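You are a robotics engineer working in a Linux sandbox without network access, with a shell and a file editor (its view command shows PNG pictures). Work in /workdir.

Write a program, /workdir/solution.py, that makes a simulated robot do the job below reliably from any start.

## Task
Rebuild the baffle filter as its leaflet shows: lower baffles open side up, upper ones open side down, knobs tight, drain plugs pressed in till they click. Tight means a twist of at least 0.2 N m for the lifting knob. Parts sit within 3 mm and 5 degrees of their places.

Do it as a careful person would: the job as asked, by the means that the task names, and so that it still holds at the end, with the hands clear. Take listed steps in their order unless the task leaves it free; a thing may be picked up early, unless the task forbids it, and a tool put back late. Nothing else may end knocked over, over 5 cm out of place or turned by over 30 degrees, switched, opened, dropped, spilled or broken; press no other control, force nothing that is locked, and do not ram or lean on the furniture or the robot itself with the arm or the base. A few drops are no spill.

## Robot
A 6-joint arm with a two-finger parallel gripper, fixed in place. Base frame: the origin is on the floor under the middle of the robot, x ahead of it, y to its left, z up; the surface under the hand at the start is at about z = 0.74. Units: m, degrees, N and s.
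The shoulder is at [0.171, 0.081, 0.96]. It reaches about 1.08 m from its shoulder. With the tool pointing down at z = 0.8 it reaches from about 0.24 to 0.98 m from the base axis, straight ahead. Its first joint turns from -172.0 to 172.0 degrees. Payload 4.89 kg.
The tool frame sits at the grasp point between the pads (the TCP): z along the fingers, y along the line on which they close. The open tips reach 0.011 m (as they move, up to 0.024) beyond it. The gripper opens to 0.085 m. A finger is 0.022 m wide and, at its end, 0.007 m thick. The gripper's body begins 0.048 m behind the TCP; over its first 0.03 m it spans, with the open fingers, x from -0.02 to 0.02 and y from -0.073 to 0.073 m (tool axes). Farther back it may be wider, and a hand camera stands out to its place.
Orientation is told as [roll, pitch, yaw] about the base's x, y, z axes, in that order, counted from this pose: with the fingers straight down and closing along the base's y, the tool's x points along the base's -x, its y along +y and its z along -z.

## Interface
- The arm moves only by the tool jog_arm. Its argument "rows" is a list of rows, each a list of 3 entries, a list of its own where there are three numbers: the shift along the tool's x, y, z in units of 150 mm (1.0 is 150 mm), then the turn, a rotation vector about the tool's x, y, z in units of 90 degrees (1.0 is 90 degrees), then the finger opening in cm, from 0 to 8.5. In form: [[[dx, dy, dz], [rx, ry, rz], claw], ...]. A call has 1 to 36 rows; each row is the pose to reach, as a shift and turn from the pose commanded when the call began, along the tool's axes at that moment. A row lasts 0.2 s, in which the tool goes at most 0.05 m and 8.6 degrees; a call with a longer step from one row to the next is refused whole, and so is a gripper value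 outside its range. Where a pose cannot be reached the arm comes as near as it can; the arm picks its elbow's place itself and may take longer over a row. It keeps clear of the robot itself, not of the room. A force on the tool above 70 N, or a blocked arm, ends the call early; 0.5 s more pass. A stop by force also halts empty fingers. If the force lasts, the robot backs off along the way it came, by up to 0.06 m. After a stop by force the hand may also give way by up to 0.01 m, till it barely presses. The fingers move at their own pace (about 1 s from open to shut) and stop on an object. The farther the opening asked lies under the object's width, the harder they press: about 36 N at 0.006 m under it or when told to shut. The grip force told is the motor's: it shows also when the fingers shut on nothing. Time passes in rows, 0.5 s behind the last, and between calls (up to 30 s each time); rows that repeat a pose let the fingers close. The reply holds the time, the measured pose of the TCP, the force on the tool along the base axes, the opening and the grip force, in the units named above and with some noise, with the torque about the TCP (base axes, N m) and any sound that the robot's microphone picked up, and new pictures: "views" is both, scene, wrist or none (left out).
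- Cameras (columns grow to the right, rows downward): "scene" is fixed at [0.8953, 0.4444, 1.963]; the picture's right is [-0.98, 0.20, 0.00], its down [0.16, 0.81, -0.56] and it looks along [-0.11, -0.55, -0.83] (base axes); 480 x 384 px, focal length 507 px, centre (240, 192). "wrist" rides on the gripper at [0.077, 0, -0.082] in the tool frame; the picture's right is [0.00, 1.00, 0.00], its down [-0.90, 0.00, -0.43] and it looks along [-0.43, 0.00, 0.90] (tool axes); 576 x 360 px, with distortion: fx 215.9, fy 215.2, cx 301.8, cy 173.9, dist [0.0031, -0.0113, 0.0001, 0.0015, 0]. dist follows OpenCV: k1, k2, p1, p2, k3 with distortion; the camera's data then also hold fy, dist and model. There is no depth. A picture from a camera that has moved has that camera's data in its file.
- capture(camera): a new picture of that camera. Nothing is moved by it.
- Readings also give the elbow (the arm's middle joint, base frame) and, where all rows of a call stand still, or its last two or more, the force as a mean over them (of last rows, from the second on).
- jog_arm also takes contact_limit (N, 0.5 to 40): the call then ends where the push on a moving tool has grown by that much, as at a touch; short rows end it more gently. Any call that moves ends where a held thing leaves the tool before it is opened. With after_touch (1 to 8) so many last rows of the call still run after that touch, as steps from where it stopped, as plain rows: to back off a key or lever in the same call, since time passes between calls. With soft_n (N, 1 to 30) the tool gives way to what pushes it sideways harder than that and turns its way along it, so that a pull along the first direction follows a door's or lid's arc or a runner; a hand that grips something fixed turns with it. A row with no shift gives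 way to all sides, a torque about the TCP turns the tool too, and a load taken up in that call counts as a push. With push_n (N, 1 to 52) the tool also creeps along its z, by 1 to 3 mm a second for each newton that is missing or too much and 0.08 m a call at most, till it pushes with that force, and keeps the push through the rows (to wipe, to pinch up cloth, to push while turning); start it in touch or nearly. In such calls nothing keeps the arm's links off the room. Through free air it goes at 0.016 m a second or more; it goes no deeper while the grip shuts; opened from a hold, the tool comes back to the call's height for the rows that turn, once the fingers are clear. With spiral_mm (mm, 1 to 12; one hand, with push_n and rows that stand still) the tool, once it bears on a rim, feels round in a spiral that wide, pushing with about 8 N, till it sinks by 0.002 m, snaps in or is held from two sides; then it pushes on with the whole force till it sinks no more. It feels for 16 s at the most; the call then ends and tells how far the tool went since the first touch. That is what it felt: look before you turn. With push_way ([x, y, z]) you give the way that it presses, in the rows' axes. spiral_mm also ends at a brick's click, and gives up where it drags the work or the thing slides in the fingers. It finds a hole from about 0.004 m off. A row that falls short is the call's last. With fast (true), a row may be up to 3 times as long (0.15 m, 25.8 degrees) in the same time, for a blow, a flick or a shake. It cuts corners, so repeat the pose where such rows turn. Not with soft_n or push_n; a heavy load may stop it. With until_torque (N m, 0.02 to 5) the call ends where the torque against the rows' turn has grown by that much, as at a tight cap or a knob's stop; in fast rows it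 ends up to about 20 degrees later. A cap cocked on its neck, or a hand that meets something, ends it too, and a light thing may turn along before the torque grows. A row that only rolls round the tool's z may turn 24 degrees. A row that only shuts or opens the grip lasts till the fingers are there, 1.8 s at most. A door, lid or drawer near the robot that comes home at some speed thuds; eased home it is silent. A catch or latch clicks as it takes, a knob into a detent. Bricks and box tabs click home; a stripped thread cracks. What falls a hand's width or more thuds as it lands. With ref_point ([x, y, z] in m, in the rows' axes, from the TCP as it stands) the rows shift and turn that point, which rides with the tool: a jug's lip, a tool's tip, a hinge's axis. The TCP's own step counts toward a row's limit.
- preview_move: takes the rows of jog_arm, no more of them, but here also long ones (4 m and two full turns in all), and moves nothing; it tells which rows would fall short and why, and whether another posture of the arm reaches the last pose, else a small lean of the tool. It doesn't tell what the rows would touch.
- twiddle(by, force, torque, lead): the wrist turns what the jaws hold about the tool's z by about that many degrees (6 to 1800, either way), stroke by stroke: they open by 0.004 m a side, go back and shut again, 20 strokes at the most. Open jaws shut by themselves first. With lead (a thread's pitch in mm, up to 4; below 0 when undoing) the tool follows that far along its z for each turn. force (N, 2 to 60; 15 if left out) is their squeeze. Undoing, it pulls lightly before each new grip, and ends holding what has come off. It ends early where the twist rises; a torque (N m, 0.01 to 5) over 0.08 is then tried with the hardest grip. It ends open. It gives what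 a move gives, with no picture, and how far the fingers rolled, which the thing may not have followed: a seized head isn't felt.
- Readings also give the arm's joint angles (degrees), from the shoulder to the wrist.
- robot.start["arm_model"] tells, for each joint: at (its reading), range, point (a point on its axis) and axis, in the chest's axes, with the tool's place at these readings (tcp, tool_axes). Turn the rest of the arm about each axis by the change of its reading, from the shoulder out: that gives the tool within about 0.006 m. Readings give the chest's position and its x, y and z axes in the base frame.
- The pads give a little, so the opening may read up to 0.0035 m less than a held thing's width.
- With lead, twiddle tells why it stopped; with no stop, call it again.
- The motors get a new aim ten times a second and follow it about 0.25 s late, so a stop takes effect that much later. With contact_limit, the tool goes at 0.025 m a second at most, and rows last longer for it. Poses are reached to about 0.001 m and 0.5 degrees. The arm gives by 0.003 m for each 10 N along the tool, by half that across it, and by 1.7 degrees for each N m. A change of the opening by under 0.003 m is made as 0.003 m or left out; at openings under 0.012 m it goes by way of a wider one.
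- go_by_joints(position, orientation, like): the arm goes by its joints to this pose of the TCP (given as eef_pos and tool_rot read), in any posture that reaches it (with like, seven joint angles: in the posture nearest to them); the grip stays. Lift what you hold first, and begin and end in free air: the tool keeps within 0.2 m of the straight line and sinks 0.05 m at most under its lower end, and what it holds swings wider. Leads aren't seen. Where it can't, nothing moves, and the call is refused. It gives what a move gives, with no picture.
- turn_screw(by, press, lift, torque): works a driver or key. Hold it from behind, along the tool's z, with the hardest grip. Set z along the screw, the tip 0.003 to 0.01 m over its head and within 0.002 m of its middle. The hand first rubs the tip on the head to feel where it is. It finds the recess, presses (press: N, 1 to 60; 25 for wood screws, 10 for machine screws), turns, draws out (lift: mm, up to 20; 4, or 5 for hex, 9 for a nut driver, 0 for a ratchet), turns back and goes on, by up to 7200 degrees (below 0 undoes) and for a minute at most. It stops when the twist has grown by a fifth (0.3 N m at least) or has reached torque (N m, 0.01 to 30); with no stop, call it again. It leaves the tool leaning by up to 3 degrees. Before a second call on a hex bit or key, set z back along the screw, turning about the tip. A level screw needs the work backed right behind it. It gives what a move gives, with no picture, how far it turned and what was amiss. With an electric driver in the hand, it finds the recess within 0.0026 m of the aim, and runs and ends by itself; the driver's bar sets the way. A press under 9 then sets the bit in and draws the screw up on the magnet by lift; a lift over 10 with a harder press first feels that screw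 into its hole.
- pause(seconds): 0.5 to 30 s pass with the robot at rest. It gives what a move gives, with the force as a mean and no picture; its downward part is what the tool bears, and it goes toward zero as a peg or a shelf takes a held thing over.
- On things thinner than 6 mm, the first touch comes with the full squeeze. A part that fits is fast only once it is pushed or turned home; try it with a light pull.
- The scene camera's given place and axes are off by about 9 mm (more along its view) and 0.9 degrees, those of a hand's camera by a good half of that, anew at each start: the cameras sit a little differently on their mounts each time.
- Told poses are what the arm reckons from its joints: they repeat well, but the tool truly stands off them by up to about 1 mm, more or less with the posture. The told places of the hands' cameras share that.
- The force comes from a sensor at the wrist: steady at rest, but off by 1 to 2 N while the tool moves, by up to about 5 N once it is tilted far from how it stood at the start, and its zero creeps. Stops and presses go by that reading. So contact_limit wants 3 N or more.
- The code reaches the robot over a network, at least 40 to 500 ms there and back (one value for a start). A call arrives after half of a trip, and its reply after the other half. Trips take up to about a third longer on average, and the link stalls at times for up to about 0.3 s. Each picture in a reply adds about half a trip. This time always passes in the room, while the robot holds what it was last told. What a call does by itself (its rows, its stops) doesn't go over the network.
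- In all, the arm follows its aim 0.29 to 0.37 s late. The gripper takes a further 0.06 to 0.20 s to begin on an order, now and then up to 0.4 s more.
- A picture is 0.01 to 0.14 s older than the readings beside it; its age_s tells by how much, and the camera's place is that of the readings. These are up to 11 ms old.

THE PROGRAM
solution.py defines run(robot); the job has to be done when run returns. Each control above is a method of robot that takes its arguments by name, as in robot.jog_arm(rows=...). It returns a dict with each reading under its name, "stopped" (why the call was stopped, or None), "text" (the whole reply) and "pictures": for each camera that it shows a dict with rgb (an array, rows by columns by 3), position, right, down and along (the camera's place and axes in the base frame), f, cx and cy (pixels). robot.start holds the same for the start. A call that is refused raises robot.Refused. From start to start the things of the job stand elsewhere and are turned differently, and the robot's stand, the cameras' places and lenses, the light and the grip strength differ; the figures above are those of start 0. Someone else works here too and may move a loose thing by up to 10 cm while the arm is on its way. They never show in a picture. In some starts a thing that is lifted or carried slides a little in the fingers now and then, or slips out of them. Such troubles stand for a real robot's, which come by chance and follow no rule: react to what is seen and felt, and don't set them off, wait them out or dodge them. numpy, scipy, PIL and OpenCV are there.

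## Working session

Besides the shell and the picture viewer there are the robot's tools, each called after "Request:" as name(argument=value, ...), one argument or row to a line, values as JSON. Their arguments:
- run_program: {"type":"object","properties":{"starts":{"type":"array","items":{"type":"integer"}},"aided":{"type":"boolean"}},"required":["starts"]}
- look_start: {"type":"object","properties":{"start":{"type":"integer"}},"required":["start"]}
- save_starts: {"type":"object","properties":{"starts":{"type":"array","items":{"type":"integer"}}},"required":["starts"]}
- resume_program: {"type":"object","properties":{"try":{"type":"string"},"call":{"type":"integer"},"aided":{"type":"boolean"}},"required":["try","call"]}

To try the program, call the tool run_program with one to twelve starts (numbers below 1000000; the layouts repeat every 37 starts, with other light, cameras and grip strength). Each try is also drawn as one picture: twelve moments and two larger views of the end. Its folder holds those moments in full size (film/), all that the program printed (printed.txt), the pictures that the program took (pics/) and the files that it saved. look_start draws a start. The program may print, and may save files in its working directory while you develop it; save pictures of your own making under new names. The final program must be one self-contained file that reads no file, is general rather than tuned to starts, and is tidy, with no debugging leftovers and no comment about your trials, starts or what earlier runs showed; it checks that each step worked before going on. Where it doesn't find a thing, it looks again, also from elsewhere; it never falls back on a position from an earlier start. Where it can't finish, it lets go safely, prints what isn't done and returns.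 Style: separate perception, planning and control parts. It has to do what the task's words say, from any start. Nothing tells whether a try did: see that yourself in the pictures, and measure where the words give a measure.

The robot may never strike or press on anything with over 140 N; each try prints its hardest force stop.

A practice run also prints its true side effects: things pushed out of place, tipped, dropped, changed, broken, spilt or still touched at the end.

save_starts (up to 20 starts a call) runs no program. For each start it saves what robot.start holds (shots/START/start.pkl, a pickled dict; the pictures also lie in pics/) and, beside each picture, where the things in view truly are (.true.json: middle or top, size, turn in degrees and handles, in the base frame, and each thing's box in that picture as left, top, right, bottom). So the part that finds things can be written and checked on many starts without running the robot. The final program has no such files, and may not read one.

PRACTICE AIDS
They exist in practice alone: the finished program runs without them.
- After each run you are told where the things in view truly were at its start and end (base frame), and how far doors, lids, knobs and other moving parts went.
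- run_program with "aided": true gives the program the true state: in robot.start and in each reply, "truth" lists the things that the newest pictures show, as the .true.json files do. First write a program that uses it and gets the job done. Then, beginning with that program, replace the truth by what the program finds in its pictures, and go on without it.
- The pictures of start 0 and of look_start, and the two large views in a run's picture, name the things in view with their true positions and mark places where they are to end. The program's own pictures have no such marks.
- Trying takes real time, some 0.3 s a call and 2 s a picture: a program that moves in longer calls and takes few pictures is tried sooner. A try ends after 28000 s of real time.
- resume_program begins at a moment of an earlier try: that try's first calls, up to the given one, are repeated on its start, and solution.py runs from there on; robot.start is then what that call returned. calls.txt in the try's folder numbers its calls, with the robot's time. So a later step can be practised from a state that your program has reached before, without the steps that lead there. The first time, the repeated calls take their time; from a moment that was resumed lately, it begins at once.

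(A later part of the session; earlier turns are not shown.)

```bash
cd /workdir; cat src/a_geometry.py src/b_view.py | cut -c1-200
```

```text
"""Rebuilds the baffle filter: lower baffles, upper baffles, keeper bars, knobs, plugs.

The file has five parts:
  Geometry    rigid poses and the shapes of the parts, the bench and the hand
  Perception  finding the bench, the frame and the parts by fitting their edges to pictures
  Planning    reach, clearance, grasps, places to set a part down and ways between them
  Control     the calls to the robot
  Job         the steps of the leaflet, each checked before the next

Lengths are in metres and angles in degrees; shapes are drawn in millimetres.
A pose is a 4 x 4 matrix in the base frame unless its name says otherwise.
"""
from collections import Counter, defaultdict, namedtuple
from contextlib import suppress
from copy import copy
from dataclasses import dataclass, replace
from functools import cached_property, lru_cache
from itertools import product

import cv2
import numpy as np
from scipy.optimize import linprog
from scipy.spatial import ConvexHull
from scipy.spatial.transform import Rotation

# =====================================================================================
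# Geometry
# =====================================================================================

MM = 0.001
UP = np.array([0.0, 0.0, 1.0])
FINGERS_DOWN = np.diag([-1.0, 1.0, -1.0, 1.0])


def make_pose(position=(0, 0, 0), axes=np.eye(3)):
    """A pose, or a stack of poses, from positions and axes."""
    position, axes = np.asarray(position, float), np.asarray(axes, float)
    pose = np.zeros(np.broadcast_shapes(position.shape[:-1], axes.shape[:-2]) + (4, 4))
    pose[..., :3, :3], pose[..., :3, 3], pose[..., 3, 3] = axes, position, 1
    return pose


def shift(x=0.0, y=0.0, z=0.0):
    return make_pose(np.stack(np.broadcast_arrays(x, y, z), -1))


def spin(axis, degrees):
    vector = np.multiply.outer(degrees, np.eye(3)["xyz".index(axis)])
    return make_pose(axes=Rotation.from_rotvec(vector, degrees=True).as_matrix())


def inverse(pose):
    return np.linalg.inv(pose)


def carry(pose, points):
    """Points given in a pose's own axes, told in the axes that the pose is given in."""
    return np.asarray(points) @ pose[:3, :3].T + pose[:3, 3]


def unit(vectors):
    return vectors / np.maximum(np.linalg.norm(vectors, axis=-1, keepdims=True), 1e-12)


def dot(a, b):
    return (a * b).sum(-1)


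def angle_between(a, b):
    return np.degrees(np.arccos(np.clip(dot(unit(a), unit(b)), -1, 1)))


def distance(a, b):
    return np.linalg.norm(a[..., :3, 3] - b[..., :3, 3], axis=-1)


def turn_between(a, b):
    cosine = (np.einsum("...ij,...ij", a[..., :3, :3], b[..., :3, :3]) - 1) / 2
    return np.degrees(np.arccos(np.clip(cosine, -1, 1)))


def heading(pose):
    """The direction of a pose's x axis about the vertical."""
    return np.degrees(np.arctan2(pose[1, 0], pose[0, 0]))


def tool_pose(reading):
    axes = Rotation.from_euler("xyz", reading["tool_rot"], degrees=True).as_matrix()
    return make_pose(reading["eef_pos"], axes) @ FINGERS_DOWN


def nudged(pose, step):
    """The pose shifted by step[:3] and turned about its origin by step[3:] (radians)."""
    return make_pose(pose[:3, 3] + step[:3], Rotation.from_rotvec(step[3:]).as_matrix() @ pose[:3, :3])


def raised(pose, height):
    return shift(z=height) @ pose


def step_between(start, goal):
    """The step that nudges one pose into another."""
    turn = Rotation.from_matrix(goal[:3, :3] @ start[:3, :3].T).as_rotvec()
    return np.r_[goal[:3, 3] - start[:3, 3], turn]


def aligning(a, b):
    """The least rotation that brings direction a onto direction b."""
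    return Rotation.from_rotvec(unit(np.cross(a, b)) * angle_between(a, b), degrees=True).as_matrix()


def level_grid(xs, ys):
    """Points that span a level rectangle."""
    return np.array([(x, y, 0) for x in np.linspace(*xs, 11) for y in np.linspace(*ys, 11)])


def box(x0, x1, y0, y1, z0, z1):
    return np.array(list(product((x0, x1), (y0, y1), (z0, z1))), float)


def turned(profile, x=0.0, y=0.0, sides=20):
    """Corners of a body turned about an upright axis, from its (radius, height) profile."""
    angles = np.arange(sides) * 2 * np.pi / sides
    return np.array([(x + r * np.cos(a), y + r * np.sin(a), z) for r, z in profile for a in angles])


def with_twins(solids):
    """The solids and their copies, half a turn about z."""
    return [np.array(solid, float) * sign for solid in solids for sign in ((1, 1, 1), (-1, -1, 1))]


class Shape:
    """A union of convex solids, with sample points along the edges that a camera can see.

    Holes are drawn as solids too; they show their rim and hide nothing.
    """

    def __init__(self, solids, holes=(), spacing=1.5):
        pieces = [self._sample(np.asarray(corners) * MM, spacing * MM) for corners in (*solids, *holes)]
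        bodies = pieces[:len(solids)]
        self.corners = [np.asarray(corners) * MM for corners in solids]
        self.outlines = [np.vstack([corners, edges[:, 0]]) for corners, (_, edges) in zip(self.corners, bodies)]
        self.planes = np.vstack([planes for planes, _ in bodies]).astype(np.float32)
        self.first_planes = np.cumsum([0] + [len(planes) for planes, _ in bodies[:-1]])
        edges = [edges[~self._flush(edges)] for _, edges in bodies]
        for _, rim in pieces[len(solids):]:
            edges.append(rim[(np.abs(rim[:, 2:, 2]) > 0.99).any(1)])
        self.points, self.tangents, self.normals_a, self.normals_b = np.vstack(edges).transpose(1, 0, 2)
        self.creased = dot(self.normals_a, self.normals_b) < 0.85
        self.size = np.ptp(np.vstack(self.corners), axis=0)

    @staticmethod
    def _sample(corners, spacing):
        """The faces of a convex solid, and (point, tangent, normal, normal) along its edges."""
        hull = ConvexHull(corners)
        face = (hull.equations[:, :3] @ hull.equations[:, :3].T > 0.9995).argmax(1)
        samples = []
        for i, neighbours in enumerate(hull.neighbors):
            for opposite, j in enumerate(neighbours):
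                if j > i and face[i] != face[j]:
                    a, b = corners[np.delete(hull.simplices[i], opposite)]
                    count = max(1, round((np.linalg.norm(b - a) / spacing) ** 0.7))
                    rest = (unit(b - a), hull.equations[i, :3], hull.equations[j, :3])
                    samples += [(a + (b - a) * (k + 0.5) / count, *rest) for k in range(count)]
        return hull.equations[np.unique(face)], np.array(samples)

    def _flush(self, edges):
        """Which edge samples lie where two solids run smoothly into each other."""
        points, _, a, b = edges.transpose(1, 0, 2)
        flush = np.zeros(len(points), bool)
        for normal, other in ((a, b), (b, a)):
            outward = unit(other - normal * dot(normal, other)[:, None]) * 0.2 * MM
            above = points + normal * 0.05 * MM
            flush |= self.contains(above - outward) & ~self.contains(above + outward)
        return flush

    def apart(self, a, b):
        """How far the shape's points lie from themselves in two poses, at the most."""
        return np.linalg.norm(carry(a, self.points) - carry(b, self.points), axis=1).max()

    def contains(self, points):
        heights = points @ self.planes[:, :3].T + self.planes[:, 3]
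        return (np.maximum.reduceat(heights, self.first_planes, axis=1) < 0).any(1)

    def hides(self, points, eye):
        """Which points this shape hides from the eye; both are in the shape's own axes."""
        normals, offsets = self.planes[:, :3].T, self.planes[:, 3] + 0.03 * MM
        near = (points + unit(eye - points) * 0.3 * MM).astype(np.float32) @ normals + offsets
        fall = near - (eye.astype(np.float32) @ normals + offsets)
        crossing = near / np.where(np.abs(fall) < 1e-9, 1e-9, fall)
        enters = np.maximum.reduceat(np.where(fall > -1e-9, crossing, 0), self.first_planes, axis=1)
        leaves = np.minimum.reduceat(np.where(fall > -1e-9, 1, crossing), self.first_planes, axis=1)
        return (np.maximum(enters, 0) < np.minimum(leaves, 1)).any(1)

    def visible(self, eye):
        """Indices of the edge samples that show as outlines or creases from the eye."""
        a, b = (dot(eye - self.points, normals) > 0 for normals in (self.normals_a, self.normals_b))
        index = np.flatnonzero((a != b) | (self.creased & a))
        return index[~self.hides(self.points[index], eye)]


def frame_shape():
    """The frame: x along it, y across it, z up from its underside."""
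    solids = [
        [(x, y, z) for x in (-164, 164) for y, z in ((86, 0), (102, 0), (102, 28), (88, 28), (86, 24))],
        box(-130.6, 130.6, 66, 86, 0, 6),
        [(x, y, z) for y in (-86, 86) for x, z in ((130.6, 0), (135, 0), (135, 22), (132.6, 22), (130.6, 16.5))],
        box(160.6, 164, -86, 86, 0, 22),
        box(135, 160.6, -86, 86, 0, 3),
        turned([(9.15, 3), (9.15, 22)], x=147.4),
        turned([(2.95, 28), (2.95, 50)], y=94, sides=10),
    ]
    for x in (-110, 110):
        solids.append(turned([(2.9, 28), (2.9, 40), (1.9, 42)], x, 94, sides=10))
    for x in range(-92, 93, 46):
        post, tab = ((7.15, 6), (7.15, 20), (5.15, 26)), ((2.7, 26), (1.3, 32))
        for start, profile in ((72, post), (79, tab)):
            solids.append([(x + side * w, y, z) for side in (-1, 1) for y in (start, 86) for w, z in profile])
    return Shape(with_twins(solids), with_twins([turned([(5.45, 19), (5.45, 22)], x=147.4)]), spacing=2.5)


FRAME = frame_shape()

# The bench: x toward the leaflet, y to the left, z up from the middle of the mat's top.
MAT_SIZE = np.array([359, 878]) * MM
MAT_THICKNESS = 10 * MM
TABLE_HEIGHT = 0.74
TABLE_FRONT, BACK_WALL, RIGHT_WALL, TABLE_LEFT = -0.44, 0.374, -0.62, 0.60
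TABLE_MIDDLE = np.array([TABLE_FRONT + BACK_WALL, RIGHT_WALL + TABLE_LEFT]) / 2
TABLE_SIZE = np.array([BACK_WALL - TABLE_FRONT, TABLE_LEFT - RIGHT_WALL])
MAT = Shape([box(-179.5, 179.5, -439, 439, -10, 0)])
HOLDERS = Shape([turned([(2.5, 0), (2.5, 9)], 148.5, y, sides=8) for y in (-226, -276)]
                + [turned([(7.5, 0), (7.5, 12)], 148.5, y, sides=12) for y in (-336, -386)])
LEAFLET_FOOT, LEAFLET_SIDE, LEAFLET_SLOPE = 0.192, 0.213, 1.83
LEAFLET = Shape([[(x, y, z) for y in (-215, 215) for x, z in ((192, -10), (335, 260), (374, 260), (374, -10))]], spacing=9)

Kind = namedtuple("Kind", "name count colour round shape")

# Each part has its origin where it is held, and z up as it finally sits; a baffle opens toward z.
BAFFLE = Kind("baffle", 11, "pale", False, Shape(
    with_twins([box(-85, 85, 13.7, 15, -7, 7), box(-85, 85, 3.25, 13.7, -7, -5.7)])
    + [box(-77, 77, -3.25, 3.25, -7, -5.7)]))
BAR = Kind("keeper bar", 2, "dark", False, Shape(
    [box(-128, 128, -14.8, 14.8, -5.4, 5.4)],
    [turned([(3.65, 2), (3.65, 5.4)], x, 7.7, sides=16) for x in (-110, 0, 110)]))
KNOB = Kind("knob", 2, "dark", True, Shape(
    [turned([(11, -8.5), (13.7, -6), (13.7, 6), (11, 9)]), turned([(6.3, -18), (6.3, -8.5)])],
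    [turned([(3.4, -18), (3.4, -15)], sides=16)]))
PLUG = Kind("drain plug", 2, "red", True, Shape(
    [turned([(7.9, -6.1), (7.9, 6.1)]), turned([(2.9, -15.2), (4.2, -13), (4.2, -6.1)])]))


@dataclass(eq=False)
class Thing:
    """Something with a shape at a pose. A loose part also keeps the views that it was measured in."""
    shape: Shape
    pose: np.ndarray
    kind: Kind = None
    views: tuple = ()

    @property
    def position(self):
        return self.pose[:3, 3]

    def hides(self, points, eye):
        into = inverse(self.pose)
        return self.shape.hides(carry(into, points), carry(into, eye))


FULLY_OPEN = 85 * MM


def tip_depth(opening):
    """How far the fingertips stand out beyond the TCP at this opening."""
    return np.sqrt(0.0575 ** 2 - (opening / 2 - 0.0057) ** 2) - 0.033


def finger_solids(opening):
    """Pads and linkages of both fingers in the tool's axes (mm)."""
    face, tip = opening / 2 / MM, tip_depth(opening) / MM
    swing = np.arcsin(0.037 / 0.0575) - np.arcsin((opening / 2 - 0.0057) / 0.0575)
    knuckle = np.array([30.6 + 31.5 * np.cos(swing), -87.3 + 31.5 * np.sin(swing)])

    def slab(half_width, outline):
        return [(x, y, z) for x in (-half_width, half_width) for y, z in outline]

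    return with_twins([
        box(-11, 11, face, face + 7.5, tip - 37.5, tip),
        slab(11, [(face + 7.5, tip - 16), (face + 13, tip - 22), (face + 15, tip - 40), (face, tip - 40)]),
        slab(14, [(face + 2, tip - 39), (face + 28, tip - 45), (knuckle[0] + 8, knuckle[1] + 3),
                  (knuckle[0] + 6, knuckle[1] - 8), (25, -90)]),
        slab(19.5, [(face + 1, tip - 43), (face + 12, tip - 39), (20, -80), (7, -76)]),
    ])


PALM = [turned([(34, -62), (41, -92), (41, -185)], sides=16)]
KNUCKLES = [box(-20, 20, -22, 22, -90, -48)]
HAND_CAMERA = [box(56, 108, -24, 24, -118, -68), box(35, 70, -10, 10, -128, -95)]
HAND_BLOCK = [box(-66, -35, -20, 20, -132, -84)]


@lru_cache(maxsize=None)
def hand_shape(opening_mm):
    return Shape(finger_solids(opening_mm * MM) + PALM, spacing=6)


# =====================================================================================
# Perception
# =====================================================================================

MAT_WARMTH, WOOD_WARMTH = -0.66, 0.52    # log(red / blue) of mat and table; the parts are near 0


def told_camera(picture):
    left, _, right = np.linalg.svd(np.stack([picture[axis] for axis in ("right", "down", "along")], 1))
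    return make_pose(picture["position"], left @ right)


class View:
    """A picture with the pose of its camera. A wrist view also knows the hand in front of the lens."""

    def __init__(self, picture, camera, hand=None):
        self.rgb, self.camera, self.hand = picture["rgb"], camera, hand
        self.focal = np.array([picture["f"], picture.get("fy", picture["f"])])
        self.centre = np.array([picture["cx"], picture["cy"]]) - 0.5
        self.distortion = np.array(picture.get("dist", np.zeros(5)), float)
        self.hand_margin, self.taken = 4, np.zeros(self.rgb.shape[:2], np.float32)

    @property
    def eye(self):
        return self.camera[:3, 3]

    def move_camera(self, camera, hand_margin=4):
        self.camera, self.hand_margin = camera, hand_margin
        self.__dict__.pop("clear", None)

    def project(self, points):
        """Pixels of points in the base frame; what the lens cannot see lands far outside."""
        local = (points - self.eye) @ self.camera[:3, :3]
        depth = np.maximum(local[..., 2], 1e-4)
        x, y = local[..., 0] / depth, local[..., 1] / depth
        k1, k2, p1, p2, k3 = self.distortion
        r2 = x * x + y * y
        inner = np.minimum(r2, 3.5)
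        gain = 1 + inner * (k1 + inner * (k2 + inner * k3))
        u = x * gain + 2 * p1 * x * y * inner / np.maximum(r2, 1e-12) + p2 * (inner + 2 * np.minimum(x * x, 3.5))
        v = y * gain + 2 * p2 * x * y * inner / np.maximum(r2, 1e-12) + p1 * (inner + 2 * np.minimum(y * y, 3.5))
        return np.clip(np.stack([u, v], -1) * self.focal + self.centre, -5000, 5000)

    def sample(self, image, pixels):
        """An image of this view's size, read at a table of pixels."""
        pixels = pixels.astype(np.float32)
        return cv2.remap(image, pixels[..., 0], pixels[..., 1], cv2.INTER_LINEAR)

    def shows(self, pixels):
        """Which pixels lie inside the picture and clear of the hand."""
        return self.sample(self.clear, pixels[None])[0] > 0.99 if len(pixels) else np.zeros(0, bool)

    def without(self, things):
        """The same view, with the edges of these things marked as taken so that no other thing is matched to them."""
        taken = np.zeros(self.taken.shape, np.uint8)
        for thing in things:
            _, pixels, along = edges_in_sight(self, thing.shape, thing.pose, [other for other in things if other is not thing])
            strokes = np.round(np.stack([pixels - 4 * along, pixels + 4 * along], 1) * 8).astype(np.int32)
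            cv2.polylines(taken, list(strokes), False, 1, thickness=2, shift=3)
        view = copy(self)
        view.taken = taken.astype(np.float32)
        return view

    def cover(self, solids, grow=0):
        """The mask of convex solids, each given by points on it."""
        mask = np.zeros(self.rgb.shape[:2], np.uint8)
        for points in solids:
            points = points[(points - self.eye) @ self.camera[:3, 2] > 5 * MM]
            if len(points) > 2:
                hull = cv2.convexHull(np.round(self.project(points) * 8).astype(np.int32))
                cv2.fillConvexPoly(mask, hull, 1, shift=3)
        disc = cv2.getStructuringElement(cv2.MORPH_ELLIPSE, (2 * grow + 1, 2 * grow + 1))
        return cv2.dilate(mask, disc) > 0

    def silhouette(self, things, grow=0):
        return self.cover([carry(thing.pose, outline) for thing in things for outline in thing.shape.outlines], grow)

    @cached_property
    def clear(self):
        clear = np.zeros(self.rgb.shape[:2], np.float32)
        clear[3:-3, 3:-3] = 1
        if self.hand is not None:
            clear[self.silhouette([self.hand], self.hand_margin)] = 0
        return clear

    @cached_property
    def smooth(self):
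        """The picture on a scale that gives dark and bright edges a like weight."""
        return 10 * np.sqrt(cv2.GaussianBlur(self.rgb.astype(np.float32), (0, 0), 0.7) + 10)

    @cached_property
    def grain(self):
        slope = np.linalg.norm(self.smooth[:, 1:] - self.smooth[:, :-1], axis=2)
        return float(np.median(slope))

    @cached_property
    def slopes(self):
        """Products xx, 2xy and yy of the picture's slopes, in units of its grain."""
        x, y = (cv2.Sobel(self.smooth, -1, *order, scale=1 / 8 / self.grain) for order in ((1, 0), (0, 1)))
        return np.dstack([dot(x, x), 2 * dot(x, y), dot(y, y)])

    @cached_property
    def logs(self):
        return np.log(cv2.GaussianBlur(self.rgb.astype(np.float32), (0, 0), 0.9) + 6)

    @cached_property
    def warmth(self):
        """Red over blue with the colour cast taken out: -1 on the mat, 0 on grey, 1 on the table."""
        warmth = self.logs[..., 0] - self.logs[..., 2]
        few = warmth[::4, ::4]
        casts = np.r_[few[few < MAT_WARMTH / 2] - MAT_WARMTH, few[few > WOOD_WARMTH / 2] - WOOD_WARMTH, 0]
        warmth = warmth - np.median(casts)
        return warmth / np.where(warmth < 0, -MAT_WARMTH, WOOD_WARMTH)

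    @cached_property
    def grey(self):
        """How surely each pixel is neither mat nor table (0 to 1)."""
        return np.clip((0.7 - np.abs(self.warmth)) / 0.35, 0, 1)

    @cached_property
    def red(self):
        """How surely each pixel is red (0 to 1)."""
        red, green, blue = self.logs.transpose(2, 0, 1)
        return np.clip((red - green - np.abs(green - blue) - 0.15) / 0.3, 0, 1)

    @cached_property
    def contrast(self):
        """How much brighter each pixel is than the mat or table around it (log)."""
        light, ground = self.logs.mean(2), (1 - self.grey) * self.clear + 1e-4
        return light - cv2.blur(light * ground, (61, 61)) / cv2.blur(ground, (61, 61))

    @cached_property
    def solid_grey(self):
        """Grey without the thin seam between mat and table."""
        return cv2.morphologyEx(self.grey, cv2.MORPH_OPEN, np.ones((5, 5), np.uint8))

    @cached_property
    def pale(self):
        return self.solid_grey * np.clip((self.contrast + 0.45) / 0.25, 0, 1)

    @cached_property
    def dark(self):
        dull = self.solid_grey * np.clip((0.5 - self.contrast) / 0.25, 0, 1)
        return np.maximum(dull, np.clip((-self.contrast - 0.25) / 0.6, 0, 1)) * (1 - self.red)


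# Edge samples of a shape (own axes) with the picture edges found next to them.
Matches = namedtuple("Matches", "points pixels normals strength")

# What is known of a pose beforehand: spreads of shift and turn along the given axes.
Prior = namedtuple("Prior", "pose axes shift turn")


def edges_in_sight(view, shape, pose, blockers):
    """The edge samples that the view shows (own axes), their pixels and their directions in the picture."""
    index = shape.visible(carry(inverse(pose), view.eye))
    points = carry(pose, shape.points[index])
    pixels = view.project(points)
    along = view.project(points + shape.tangents[index] @ pose[:3, :3].T * 0.1 * MM) - pixels
    free = view.sample(view.taken, pixels[None])[0] < 0.5 if len(pixels) else True
    keep = np.flatnonzero(view.shows(pixels) & free & (np.linalg.norm(along, axis=1) > 0.01))
    for thing in blockers if len(keep) else ():
        keep = keep[~thing.hides(points[keep], view.eye)]
    return shape.points[index[keep]], pixels[keep], unit(along[keep])


def edge_scores(view, shape, pose, poses, blockers=()):
    """For each of the poses near `pose`, how much picture edge lies under the shape's edges (0 to 1)."""
    points, _, along = edges_in_sight(view, shape, pose, blockers)
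    if not len(points):
        return np.zeros(len(poses))
    every = len(points) // 400 + 1
    points, (x, y) = points[::every], along[::every].T
    pixels = view.project(points @ poses[:, :3, :3].transpose(0, 2, 1) + poses[:, None, :3, 3])
    across = np.sqrt(np.abs(dot(view.sample(view.slopes, pixels), np.stack([y * y, -x * y, x * x], -1))))
    return (across / (across + 3)).mean(1)


def slide(view, shape, pose, span, stride, yaws=(0,), blockers=()):
    """The pose, shifted and turned in the level plane, that has the most picture edges under its own."""
    steps = np.arange(-(span // stride), span // stride + 1) * stride
    poses = np.array([nudged(pose, np.array([0, 0, 0, 0, 0, yaw])) for yaw in np.radians(yaws)])
    poses = (shift(steps[:, None], steps).reshape(-1, 1, 4, 4) @ poses).reshape(-1, 4, 4)
    scores = edge_scores(view, shape, pose, poses, blockers)
    return poses[scores.argmax()] if scores.any() else pose


def match_edges(view, shape, pose, reach, blockers=()):
    """For each edge sample in sight, the most likely picture edge within reach (pixels) across it."""
    points, pixels, along = edges_in_sight(view, shape, pose, blockers)
    normals = along[:, ::-1] * (-1, 1)
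    if not len(points):
        return Matches(points, pixels, normals, np.zeros(0))
    offsets = np.arange(-reach - 1, reach + 1.01, 0.5)
    across = pixels[:, None] + offsets[:, None] * normals[:, None]
    profile = sum(view.sample(view.smooth, across + side * along[:, None]) for side in (-1, 0, 1)) / 3
    slope = np.linalg.norm(profile[:, 2:] - profile[:, :-2], axis=2) / view.grain
    offsets, inner = offsets[2:-2], slope[:, 1:-1]
    peaks = (inner >= slope[:, :-2]) & (inner > slope[:, 2:])
    merit = peaks * np.sqrt(inner) * np.exp(-(offsets / reach) ** 2)
    best, rows = merit.argmax(1), np.arange(len(points))
    before, peak, after = (slope[rows, best + k] for k in range(3))
    found = offsets[best] + 0.25 * np.clip((before - after) / np.minimum(before - 2 * peak + after, -1e-6), -1, 1)
    strength = np.clip((peak - 1.3) / 2, 0, 1) * (merit.max(1) > 0)
    return Matches(points, pixels + normals * found[:, None], normals, strength)


def edge_misses(view, matches, pose):
    """How far (pixels) each sample lies off its edge, and how that changes as the sample shifts."""
    points = carry(pose, matches.points)
    misses = dot(view.project(points) - matches.pixels, matches.normals)
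    local = (points - view.eye) @ view.camera[:3, :3]
    pull = matches.normals * view.focal / local[:, 2:]
    slopes = np.c_[pull, -dot(pull, local[:, :2]) / local[:, 2]] @ view.camera[:3, :3].T
    return points, misses, slopes


def robust_weights(matches, misses, reach):
    return matches.strength / (1 + (3 * misses / reach) ** 2)


def prior_information(prior):
    axes = np.kron(np.eye(2), prior.axes)
    return axes @ np.diag(np.r_[np.array(prior.shift) * MM, np.radians(prior.turn)] ** -2.0) @ axes.T


def fit_pose(shape, views, prior, reaches=(4, 2.5, 1.5), blockers=(), start=None):
    """The pose that lays the shape's edges onto the pictures' edges."""
    pose, information = prior.pose if start is None else start, prior_information(prior)
    for reach in reaches:
        found = [(view, match_edges(view, shape, pose, reach, blockers)) for view in views]
        for _ in range(3):
            normal, pull = information.copy(), information @ step_between(pose, prior.pose)
            for view, matches in found:
                points, misses, slopes = edge_misses(view, matches, pose)
                rows = np.c_[slopes, np.cross(points - pose[:3, 3], slopes)]
                weighted = rows.T * robust_weights(matches, misses, reach)
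                normal, pull = normal + weighted @ rows, pull - weighted @ misses
            pose = nudged(pose, np.linalg.solve(normal, pull))
    return pose


def edge_support(view, shape, pose, blockers=()):
    """The edge samples in sight (own axes) and how well a picture edge bears each one out (0 to 1)."""
    matches = match_edges(view, shape, pose, 2, blockers)
    misses = edge_misses(view, matches, pose)[1]
    return matches.points, matches.strength * np.exp(-(misses / 1.1) ** 2)


class TopView:
    """A view redrawn as a map of one level plane."""

    def __init__(self, view, centre, half_size, cell):
        self.view, self.centre, self.cell = view, centre, cell
        x, y = (np.arange(-half, half, cell) for half in half_size)
        self.local = np.stack(np.broadcast_arrays(x[None], y[:, None], 0.0), -1)
        self.points = carry(centre, self.local)
        self.pixels = view.project(self.points)
        self.seen = self.draw(view.clear) > 0.99

    def draw(self, image):
        return self.view.sample(image.astype(np.float32), self.pixels)

    def rectangle(self, size, yaw, radius):
        """A rectangle about the middle of a square stamp."""
        offsets = np.arange(-radius, radius + 1) * self.cell
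        cos, sin = np.cos(np.radians(yaw)), np.sin(np.radians(yaw))
        along, across = offsets * cos + offsets[:, None] * sin, offsets[:, None] * cos - offsets * sin
        inside = np.minimum(size[0] / 2 - np.abs(along), size[1] / 2 - np.abs(across))
        return np.clip(inside / self.cell + 0.5, 0, 1).astype(np.float32)

    def search(self, evidence, layers, yaws):
        """Best score and yaw, cell by cell, of a stamp made of nested (size, weight) rectangles.

        Each weight is spread over the part of its rectangle that the one before leaves free.
        """
        radius = int(np.hypot(*layers[-1][0]) / 2 / self.cell) + 1
        best, best_yaw = np.full(evidence.shape, -np.inf), np.zeros(evidence.shape)
        for yaw in yaws:
            stamp, inner = 0, 0
            for size, weight in layers:
                outer = self.rectangle(size, yaw, radius)
                stamp, inner = stamp + (outer - inner) * weight / (outer - inner).sum(), outer
            score = cv2.filter2D(evidence.astype(np.float32), -1, stamp, borderType=cv2.BORDER_CONSTANT)
            best_yaw[score > best] = yaw
            best = np.maximum(best, score)
        return best, best_yaw

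    def best_pose(self, scores, yaws):
        cell = np.unravel_index(scores.argmax(), scores.shape)
        return self.centre @ shift(*self.local[cell]) @ spin("z", yaws[cell])

    def best_poses(self, scores, yaws, spacing, count, least):
        """So many of the best poses that score at least so much and lie this far apart along their own axes."""
        poses = []
        while len(poses) < count and scores.max() > least:
            poses.append(self.best_pose(scores, yaws))
            scores = scores * (np.abs(carry(inverse(poses[-1]), self.points)[..., :2]) > spacing).any(2)
        return poses
```

```bash
cd /workdir; cat src/c_bench.py src/d_parts.py
```

```text
LEVEL = np.eye(3)


def level_prior(pose, height=0.05):
    """The prior for something that lies flat at a known height, anywhere near."""
    return Prior(pose, LEVEL, (50, 50, height), (0.01, 0.01, 10))


def mean_support(views, shape, pose, blockers=()):
    support = np.concatenate([edge_support(view, shape, pose, blockers)[1] for view in views])
    return support.mean() if len(support) >= 12 else 0.0


def twin_nearest(pose, like):
    return pose if pose[:3, 0] @ like[:3, 0] > 0 else pose @ spin("z", 180)


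def find_bench(views, near, half_size, yaws):
    """The bench's pose from the blue mat, or None; its x points away from the robot."""
    maps = [TopView(view, near, half_size, 6 * MM) for view in views]
    blue = np.clip(sum(top.draw(-top.view.warmth) * top.seen for top in maps), -1, 1)
    scores, best_yaws = maps[0].search(blue, [(MAT_SIZE, 1), (MAT_SIZE + 0.07, -1)], yaws)
    if scores.max() < 0.5:
        return None
    bench = maps[0].best_pose(scores, best_yaws)
    bench = fit_pose(MAT, views, level_prior(bench), (10, 6, 4, 2.5, 1.5))
    return bench if bench[:3, 0] @ bench[:3, 3] > 0 else bench @ spin("z", 180)


def find_frame(view, bench, shape=FRAME, like=None, blockers=()):
    """The frame's pose from its grey ring, or None.

    `like` is its earlier pose. At the first sighting there is none, and the pose takes up the camera's error.
    """
    top = TopView(view, bench @ shift(z=14 * MM), (0.36, 0.42), 3 * MM)
    layers = [((0.250, 0.125), -0.3), ((0.328, 0.204), 1), ((0.362, 0.238), -0.7)]
    scores, yaws = top.search((top.draw(view.grey) - 0.4) * top.seen, layers, range(0, 180, 3))
    rough = top.best_pose(scores, yaws) @ shift(z=-14 * MM)
    rough = rough if like is None else twin_nearest(rough, like)
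    fits = []
    for nearer in (-0.05, -0.025, 0, 0.025, 0.05) if like is None else (0,):
        pose = shift(*(view.eye - rough[:3, 3]) * nearer) @ rough
        pose = slide(view, shape, pose, 18 * MM, 2 * MM, (-3, -1.5, 0, 1.5, 3), blockers)
        prior = Prior(pose, LEVEL, (50, 50, 10), (1, 1, 10)) if like is None else level_prior(pose)
        pose = fit_pose(shape, [view], prior, (4, 3, 2, 1.5), blockers)
        fits.append((mean_support([view], shape, pose, blockers), pose))
    support, pose = max(fits, key=lambda fit: fit[0])
    return pose if support > 0.48 else None


class WristCamera:
    """Turns replies into views, and measures how the camera really sits on the hand."""

    def __init__(self, start):
        self.told_mount = inverse(tool_pose(start)) @ told_camera(start["pictures"]["wrist"])
        self.mount, self.calibrated = self.told_mount, False
        self.lens = View(start["pictures"]["wrist"], self.told_mount, Thing(hand_shape(FULLY_OPEN / MM), np.eye(4)))

    def view(self, reply):
        picture = reply["pictures"]["wrist"]
        tool = make_pose(reply["eef_pos"], (told_camera(picture) @ inverse(self.told_mount))[:3, :3])
        hand = Thing(hand_shape(round(reply["gripper_width"] / MM)), tool)
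        view = View(picture, tool @ self.mount, hand)
        view.hand_margin = 2 if self.calibrated else 20
        return view

    def calibrate(self, views, sightings):
        """Fit the mount and the frame's pose to views of the frame; sightings are its poses view by view."""
        first = sightings[0]
        twins = [twin_nearest(pose, first) for pose in sightings]
        frame = shift(first[0, 3], first[1, 3], TABLE_HEIGHT + MAT_THICKNESS) @ spin("z", heading(first))
        priors = (level_prior(frame, height=0.3), Prior(self.told_mount, LEVEL, (8, 8, 8), (0.7, 0.7, 0.7)))
        information = np.zeros((12, 12))
        information[:6, :6], information[6:, 6:] = map(prior_information, priors)
        found = [match_edges(view, FRAME, pose, 1.5) for view, pose in zip(views, twins)]
        alone = [mean_support([view], FRAME, pose) for view, pose in zip(views, twins)]
        for reach in (60, 20, 6, 2.5, 1.5, 1.5):
            if reach < 3:
                found = [match_edges(view, FRAME, frame, reach) for view in views]
            for _ in range(2):
                normal = information.copy()
                pull = information @ np.r_[step_between(frame, priors[0].pose), step_between(self.mount, self.told_mount)]
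                for view, matches in zip(views, found):
                    points, misses, slopes = edge_misses(view, matches, frame)
                    tool_axes = view.hand.pose[:3, :3]
                    rows = np.c_[slopes, np.cross(points - frame[:3, 3], slopes),
                                 -slopes @ tool_axes, -np.cross(points - view.eye, slopes) @ tool_axes]
                    weighted = rows.T * robust_weights(matches, misses, reach)
                    normal, pull = normal + weighted @ rows, pull - weighted @ misses
                step = np.linalg.solve(normal, pull)
                frame, self.mount = nudged(frame, step[:6]), nudged(self.mount, step[6:])
                for view in views:
                    view.move_camera(view.hand.pose @ self.mount)
        self.calibrated = all(mean_support([view], FRAME, frame) > best - 0.07 for view, best in zip(views, alone))
        return frame if self.calibrated else None


def settled(ground, shape, pose):
    """The pose lowered and tipped on the ground till its middle sinks no further."""
    for limit in (0.3, 0.2, 0.05):
        arms = shape.points @ pose[:3, :3].T
        arms = arms[arms[:, 2] < np.percentile(arms[:, 2], 60)]
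        gaps = arms[:, 2] + pose[2, 3] - ground.height_under(arms + pose[:3, 3])
        lifts = np.c_[np.ones(len(arms)), arms[:, 1], -arms[:, 0]]
        rise, *tip = linprog([1, 0, 0], -lifts, gaps, bounds=[(None, None), (-limit, limit), (-limit, limit)]).x
        pose = nudged(pose, np.array([0, 0, rise, *tip, 0]))
        if np.abs(tip).max() < 0.01:
            break
    return pose


def ways_to_lie(kind, yaw):
    """The orientations in which a part can rest on a level top."""
    if kind.round:
        return [np.eye(4), spin("x", 180)] + [spin("z", turn) @ spin("y", 90) for turn in range(0, 360, 24)]
    if kind is BAR:
        return [spin("z", yaw), spin("z", yaw + 180)]
    return [spin("z", yaw) @ spin("x", roll) for roll in (0, 180, 90, -90)]


def distinct(poses):
    kept = []
    for pose in poses:
        if all(abs(pose[2, 3] - other[2, 3]) > 1.5 * MM or turn_between(pose, other) > 4 for other in kept):
            kept.append(pose)
    return kept


# How well a picture bears a part out: a score, the share of its edges found and the share of its colour.
Likeness = namedtuple("Likeness", "score edges colour")


def in_sight(view, part):
    """The share of a part that lies inside the picture and clear of the hand."""
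    return view.shows(view.project(carry(part.pose, part.shape.points))).mean()


def sharpness(view, part):
    """Pixels for each millimetre of level ground at the part."""
    ray = view.eye - part.position
    return view.focal[0] * MM * ray[2] / dot(ray, ray)


def hollowness(view, baffle):
    """From -1 for a baffle whose top is shaded evenly from side to side, as its back is, to 1 for a trough."""
    x, y = np.meshgrid(np.linspace(-0.07, 0.07, 36), np.linspace(-0.01, 0.01, 21), indexing="ij")
    top = np.sign(baffle.pose[2, 2]) * baffle.shape.size[2] / 2
    pixels = view.project(carry(baffle.pose, np.dstack([x, y, np.full_like(x, top)])))
    pixels = pixels[view.shows(pixels.reshape(-1, 2)).reshape(x.shape).all(1)]
    light = view.sample(view.rgb.astype(np.float32), pixels).mean(2) if len(pixels) else np.zeros((0, 1))
    light = light[np.median(light, axis=1) < 235]
    if len(light) < 8:
        return 0.0
    profile = np.median(np.log(light + 6), axis=0)
    unevenness = np.std(profile - np.polyval(np.polyfit(y[0], profile, 1), y[0]))
    return np.clip(np.log2(unevenness / 0.009 + 1e-6), -1, 1)


def coloured_area(view, part):
    """Where a picture should have the part's own colour; the sides of long parts mirror the ground."""
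    if part.kind.round:
        return view.silhouette([part])
    corners = carry(part.pose, box(-0.5, 0.5, -0.5, 0.5, -0.5, 0.5) * part.shape.size)
    upward = part.pose[:3, 1 + np.abs(part.pose[2, 1:3]).argmax()]
    return view.cover([corners[(corners - part.position) @ upward * upward[2] > 0]]) & view.silhouette([part])


def spread_out(view, points):
    """Weights by which points that fall on one spot of the picture count only once."""
    _, cell, crowd = np.unique(np.floor(view.project(points) / 2) @ (1, 4096), return_inverse=True, return_counts=True)
    return 1 / crowd[cell]


def likeness(view, part, blockers=()):
    points, support = edge_support(view, part.shape, part.pose, blockers)
    inside = coloured_area(view, part) & (view.clear > 0)
    if len(points) < 8 or not inside.any():
        return Likeness(0, 0, 0)
    colour = getattr(view, part.kind.colour)[inside]
    score = (support - 0.35) @ spread_out(view, carry(part.pose, points)) + 0.15 * (colour - 0.5).sum()
    if part.kind is BAFFLE:
        upward = part.pose[2, 2]
        score += 25 * hollowness(view, part) * np.sign(upward) if abs(upward) > 0.5 else -25
    return Likeness(score, support.mean(), colour.mean())


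def plausible(like):
    return like.edges > 0.45 and like.colour > 0.55 or like.edges > 0.37 and like.colour > 0.85


def resting_prior(kind, pose, uneven):
    if kind.round:
        return Prior(pose, LEVEL, (10, 10, 0.6), (5, 5, 30) if uneven else (1.5, 1.5, 30))
    if uneven:
        return Prior(pose, pose[:3, :3], (20, 20, 0.5), (1, 0.4, 10))
    return Prior(pose, LEVEL, (20, 20, 0.1), (0.05, 0.05, 10))


def identify(kind, views, spot, ground, blockers):
    """The part, resting as it best fits the views, that the first of them shows at a spot."""
    view, shape = views[0], kind.shape
    ray = spot[:3, 3] - view.eye
    heights = ground.height_under(carry(spot, shape.points * ((2, 2, 1) if kind.round else (1.1, 1.5, 1))))
    low, high = heights.min(), min(heights.max(), ground.bench[2, 3] + 0.045)
    uneven = high - low > 2 * MM

    def on_level(way, level):
        heights = shape.points @ way[2, :3]
        shown = 0 if kind.round else heights.max()
        along = (level - heights.min() + shown - view.eye[2]) / ray[2]
        return make_pose(view.eye + ray * along - UP * shown, way[:3, :3])

    def slid(pose):
        return slide(view, shape, pose, 5 * MM, MM, (0,) if kind.round else (-2, 0, 2))

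    def best(poses, count, views):
        def score(pose):
            return sum(likeness(each, Thing(shape, pose, kind), blockers).score for each in views)
        return sorted(poses, key=score)[-count:]

    guesses = best([slid(on_level(way, (low + high) / 2)) for way in ways_to_lie(kind, heading(spot))], 4, views[:1])
    if uneven:
        nudges = [shift(x * 3 * MM, y * 3 * MM) for x, y in ((1, 0), (-1, 0), (0, 1), (0, -1))]
        starts = [nudge @ shift(*ray * (level - (low + high) / 2) / ray[2]) @ guess
                  for guess, level, nudge in product(guesses, np.linspace(low, high, 2 + int((high - low) / 0.015)), nudges)]
        guesses = best([slid(pose) for pose in distinct(settled(ground, shape, pose) for pose in starts)], 8, views)

    def fitted(pose):
        return fit_pose(shape, views, resting_prior(kind, pose, uneven), (3, 2, 1.5), blockers)

    fits = best(map(fitted, guesses), 1, views)
    if kind is BAFFLE:
        fits += [fitted(start) for pose in (fits[0], fits[0] @ spin("x", 180)) for start in (pose, slid(pose))]
    pose = best(fits, 1, views)[0]
    if uneven and not kind.round and shape.apart(pose, resting := settled(ground, shape, pose)) < 2.5 * MM:
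        pose = fit_pose(shape, views, resting_prior(kind, resting, False), (2, 1.5), blockers)
    return Thing(shape, pose, kind, tuple(views))


def spots_of(kind, view, bench, explained):
    """Level poses at which the picture has a patch of the part's colour and size, the best first."""
    height, cell = (9 * MM, 2 * MM) if kind.round else (12 * MM, 3 * MM)
    top = TopView(view, bench @ shift(*TABLE_MIDDLE, height), TABLE_SIZE / 2 - 8 * MM, cell)
    open_ground = top.seen & (top.draw(explained) < 0.5) & (np.linalg.norm(top.points - view.eye, axis=2) < 0.55)
    evidence = (top.draw(getattr(view, kind.colour)) - 0.3) * open_ground
    size = kind.shape.size[:2]
    if kind.round:
        scores, yaws = top.search(evidence, [(size * 0.8, 1), (size * 1.5, 0), (size * 2.2, -0.8)], [0])
    else:
        scores, yaws = top.search(evidence, [(size, 1), (size + 0.02, -0.5)], range(0, 180, 4))
    return top.best_poses(scores, yaws, size * 0.8, kind.count + 2, 0.45)


def strays_of(kind, view, bench, near):
    """Level poses near a point at which the picture has the part's outline, or a plug's colour, on any ground."""
    middle = carry(inverse(bench), near)
    strength = np.sqrt(view.slopes[..., 0] + view.slopes[..., 2])
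    image = view.red - 0.3 if kind is PLUG else (strength / (strength + 4) - 0.3) * (1 - view.taken)
    size, spots = kind.shape.size[:2], []
    layers, turns = [(size - 7 * MM, -0.5), (size + 4 * MM, 1), (size + 14 * MM, -0.3)], range(0, 180, 2)
    if kind.round:
        layers, turns = [(size * 1.1, 1), (size * 1.8, -0.5)], [0]
    for height in (16 * MM, 38 * MM):
        top = TopView(view, bench @ shift(*middle[:2], height), (0.26, 0.26), 1.5 * MM)
        scores, yaws = top.search(top.draw(image) * top.seen, layers, turns)
        spots += top.best_poses(scores, yaws, size * 0.3, 3, 0.03)
    return spots


def held_support(view, kind, pose):
    """How well a view bears out a part in the jaws: its edges, the ends as much as the middle, and its colour."""
    points, support = edge_support(view, kind.shape, pose)
    weights = spread_out(view, carry(pose, points))
    ends = np.abs(points[:, 0]) > kind.shape.size[0] / 2 - 9 * MM
    groups = [weights] if kind.round else [weights * ends, weights * ~ends]
    colour = getattr(view, kind.colour)[view.silhouette([Thing(kind.shape, pose)]) & (view.clear > 0)]
    return np.mean([support @ group / (group.sum() + 2) for group in groups]) * (0.5 + colour.sum() / (2 * colour.size + 1))


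def measure_held(view, kind, held):
    """The pose of the part in the jaws, in the tool's axes, when it was last at `held`; and its edge support.

    One picture does not tell how far away a small part is, so that is left as it was.
    """
    tool, shape = view.hand.pose, kind.shape
    pads = tool @ shift(z=0.02)
    if kind.round:
        x, _, z = held[:3, 3] - carry(inverse(tool), view.eye)
        pads = tool @ shift(*held[:3, 3]) @ spin("y", np.degrees(np.arctan2(x, z)))

    def best(pose, xs=(0,), ys=(0,), zs=(0,), pitches=(0,), yaws=(0,)):
        x, y, z, pitch, yaw = np.array(list(product(xs, ys, zs, pitches, yaws))).T
        poses = pads @ shift(x * MM, y * MM, z * MM) @ spin("y", pitch) @ spin("z", yaw) @ inverse(pads) @ pose
        return poses[edge_scores(view, shape, pose, poses).argmax()]

    def fitted(start, doubt):
        if not kind.round:
            start = best(start, ys=np.arange(-1.5, 1.6, 0.25), yaws=np.arange(-1, 1.1, 0.25))
        prior = Prior(start, pads[:3, :3], (1, 0.3, 0.05 if kind.round else 0.5), (0.5, 1.5, 0.3))
        pose = fit_pose(shape, [view], prior, (2.5, 1.5, 1.5))
        return held_support(view, kind, pose) - doubt, pose

    fits = [fitted(tool @ held, 0)]
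    if kind.round:
        slid = [(best(tool @ held, xs=np.arange(-9, 9.1, 0.5), pitches=[pitch]), pitch) for pitch in range(-25, 26, 5)]
        fits += [fitted(start, 0.04 + abs(pitch) / 250) for start, pitch in slid]
    else:
        fits.append(fitted(best(fits[0][1], xs=range(-10, 11), zs=range(-2, 9), pitches=range(-14, 15, 2)), 0.06))
    if not kind.round and max(fits[0][0], fits[1][0]) < 0.55:
        for middle in range(-90, 91, 20):
            far = best(pads @ shift(middle * MM) @ inverse(pads) @ fits[0][1], xs=range(-10, 11), pitches=range(-6, 7))
            fits.append(fitted(far, 0.08))
    pose = max(fits, key=lambda fit: fit[0])[1]
    return inverse(tool) @ pose, held_support(view, kind, pose)


def well_measured(part):
    """A tilted part or one at a step needs two views from different sides."""
    tilt = angle_between(part.pose[:3, 2], UP)
    level = abs(tilt - 90 * round(tilt / 90)) < (8 if part.kind.round else 1.5)
    sights = np.array([view.eye for view in part.views] or [UP]) - part.position
    return level or angle_between(sights, sights[0]).max() > 15


class Stock:
    """What is known of the bench: the frame, the seats that are filled and the parts that lie loose."""

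    def __init__(self, bench, frame):
        self.bench, self.frame = bench, Thing(FRAME, frame)
        self.loose, self.filled, self.stray = [], [], None

    @property
    def assembly(self):
        """The frame and the parts that are in it."""
        return [self.frame] + [Thing(seat.kind.shape, self.frame.pose @ seat.poses[0]) for seat in self.filled]

    def terrain(self, without=None):
        others = [part for part in self.loose if part is not without]
        return Terrain(self.bench, [Thing(HOLDERS, self.bench), *self.assembly, *others])

    def holds(self, seat):
        return any(seat is other for other in self.filled)

    def count(self, kind):
        return sum(each.kind is kind for each in self.loose + self.filled)

    def suited(self, seat):
        """The loose parts that can fill a seat; a baffle has to lie the right way up for it."""
        upward = seat.poses[0, 2, 2]
        return [part for part in self.loose if part.kind is seat.kind and (part.kind.round or part.pose[2, 2] * upward > 0.5)]

    def track_frame(self, view, held=()):
        """Fit the frame anew where it was last seen. Tells whether it is still there."""
        blockers = [*self.assembly[1:], *held]
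        fits = []
        for start in (self.frame.pose, slide(view, FRAME, self.frame.pose, 6 * MM, 1.5 * MM, (-1, 0, 1), blockers)):
            prior = Prior(self.frame.pose, LEVEL, (2, 2, 0.2), (0.05, 0.05, 0.5))
            pose = fit_pose(FRAME, [view], prior, (3, 2, 1.5), blockers, start)
            fits.append((mean_support([view], FRAME, pose, blockers) - 0.03 * len(fits), pose))
        support, pose = max(fits, key=lambda fit: fit[0])
        if support > 0.4:
            self.frame.pose = shift(pose[0, 3], pose[1, 3], self.frame.pose[2, 3]) @ spin("z", heading(pose))
        return support > 0.4

    def refind_frame(self, view, held=()):
        """Look for the frame, with what is in it, all over the mat. Tells whether it was found."""
        into_frame = inverse(self.frame.pose)
        whole = Shape([carry(into_frame @ thing.pose, corners) / MM for thing in self.assembly
                       for corners in thing.shape.corners], spacing=2.5)
        pose = find_frame(view, self.bench, whole, self.frame.pose, held)
        if pose is not None:
            self.frame.pose = pose
        return pose is not None

    def shows_seated(self, views, seat, height=0):
        """Whether the views show a part in this seat, or standing this much above it."""
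        kind, blockers = seat.kind, [thing for thing, other in zip(self.assembly, [None, *self.filled]) if other is not seat]
        place = raised(self.frame.pose @ seat.poses[0], height)
        pose = fit_pose(kind.shape, views, Prior(place, LEVEL, (0.7, 0.7, 2), (2, 2, 1)), (4, 3, 2, 1.5), blockers)
        like = likeness(views[0], Thing(kind.shape, pose, kind), blockers)
        return like.edges > seat.edges and like.colour > 0.35 and kind.shape.apart(pose, place) < 4 * MM

    def beside(self, part):
        """What a part may lie on or behind: the assembly and, if it has strayed, the other loose parts."""
        return self.assembly + [other for other in self.loose if part is self.stray and other is not part]

    def measure(self, part, view):
        """Fit a loose part anew where it was last seen. Tells whether it is still there."""
        top, blockers = 0 if part.kind.round else part.shape.size[2] / 2, self.beside(part)
        spot, ground = make_pose(part.position + UP * top) @ spin("z", heading(part.pose)), Terrain(self.bench, blockers)
        view = view.without(blockers) if part is self.stray else view
        fits = [identify(part.kind, views, spot, ground, blockers) for views in ([view], [view, *part.views[:2]])]
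        alone, joint = (likeness(view, fit, blockers) for fit in fits)
        fit, like = (fits[1], joint) if joint.edges > alone.edges - 0.15 else (fits[0], alone)
        if plausible(like):
            part.pose, part.views = fit.pose, fit.views
        return plausible(like)

    def update(self, view, target=None):
        """Take in a view: check the parts that it should show, measure the target, add parts that are new."""
        blockers = self.assembly
        for part in list(self.loose):
            sharper = sharpness(view, part) / max((sharpness(earlier, part) for earlier in part.views), default=0.1)
            due = in_sight(view, part) > 0.8 and sharper > 0.6 and (
                sharper > 1.15 or not plausible(likeness(view, part, blockers)))
            if (due or part is target) and not self.measure(part, view):
                self.loose.remove(part)
        explained = view.silhouette([Thing(LEAFLET, self.bench), *blockers, *self.loose], 1)
        ground = Terrain(self.bench, blockers)
        for kind in (BAR, BAFFLE, KNOB, PLUG):
            for spot in spots_of(kind, view, self.bench, explained):
                part = identify(kind, [view], spot, ground, blockers)
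                outline = view.silhouette([part], 1)
                if plausible(likeness(view, part, blockers)) and explained[outline].mean() < 0.45:
                    explained = explained | outline
                    if in_sight(view, part) > (0.9 if kind.round else 0.65) and sharpness(view, part) > 0.35:
                        self.loose.append(part)

    def find_stray(self, kind, view, near):
        """Look for a part that lies on the frame or on other parts, by the edges that nothing known accounts for."""
        known = self.assembly + self.loose
        ground, view = Terrain(self.bench, known), view.without([*known, Thing(MAT, self.bench), Thing(LEAFLET, self.bench)])
        parts = [identify(kind, [view], spot, ground, known) for spot in strays_of(kind, view, self.bench, near)]
        likes = {part: likeness(view, part, known) for part in parts if in_sight(view, part) > 0.65}
        parts = [part for part, like in likes.items() if like.edges > 0.5 and like.colour > 0.5
                 and all(distance(part.pose, thing.pose) > 5 * MM for thing in known[1:])]
        if parts:
            self.stray = max(parts, key=lambda part: likes[part].score)
            self.loose.append(self.stray)
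```

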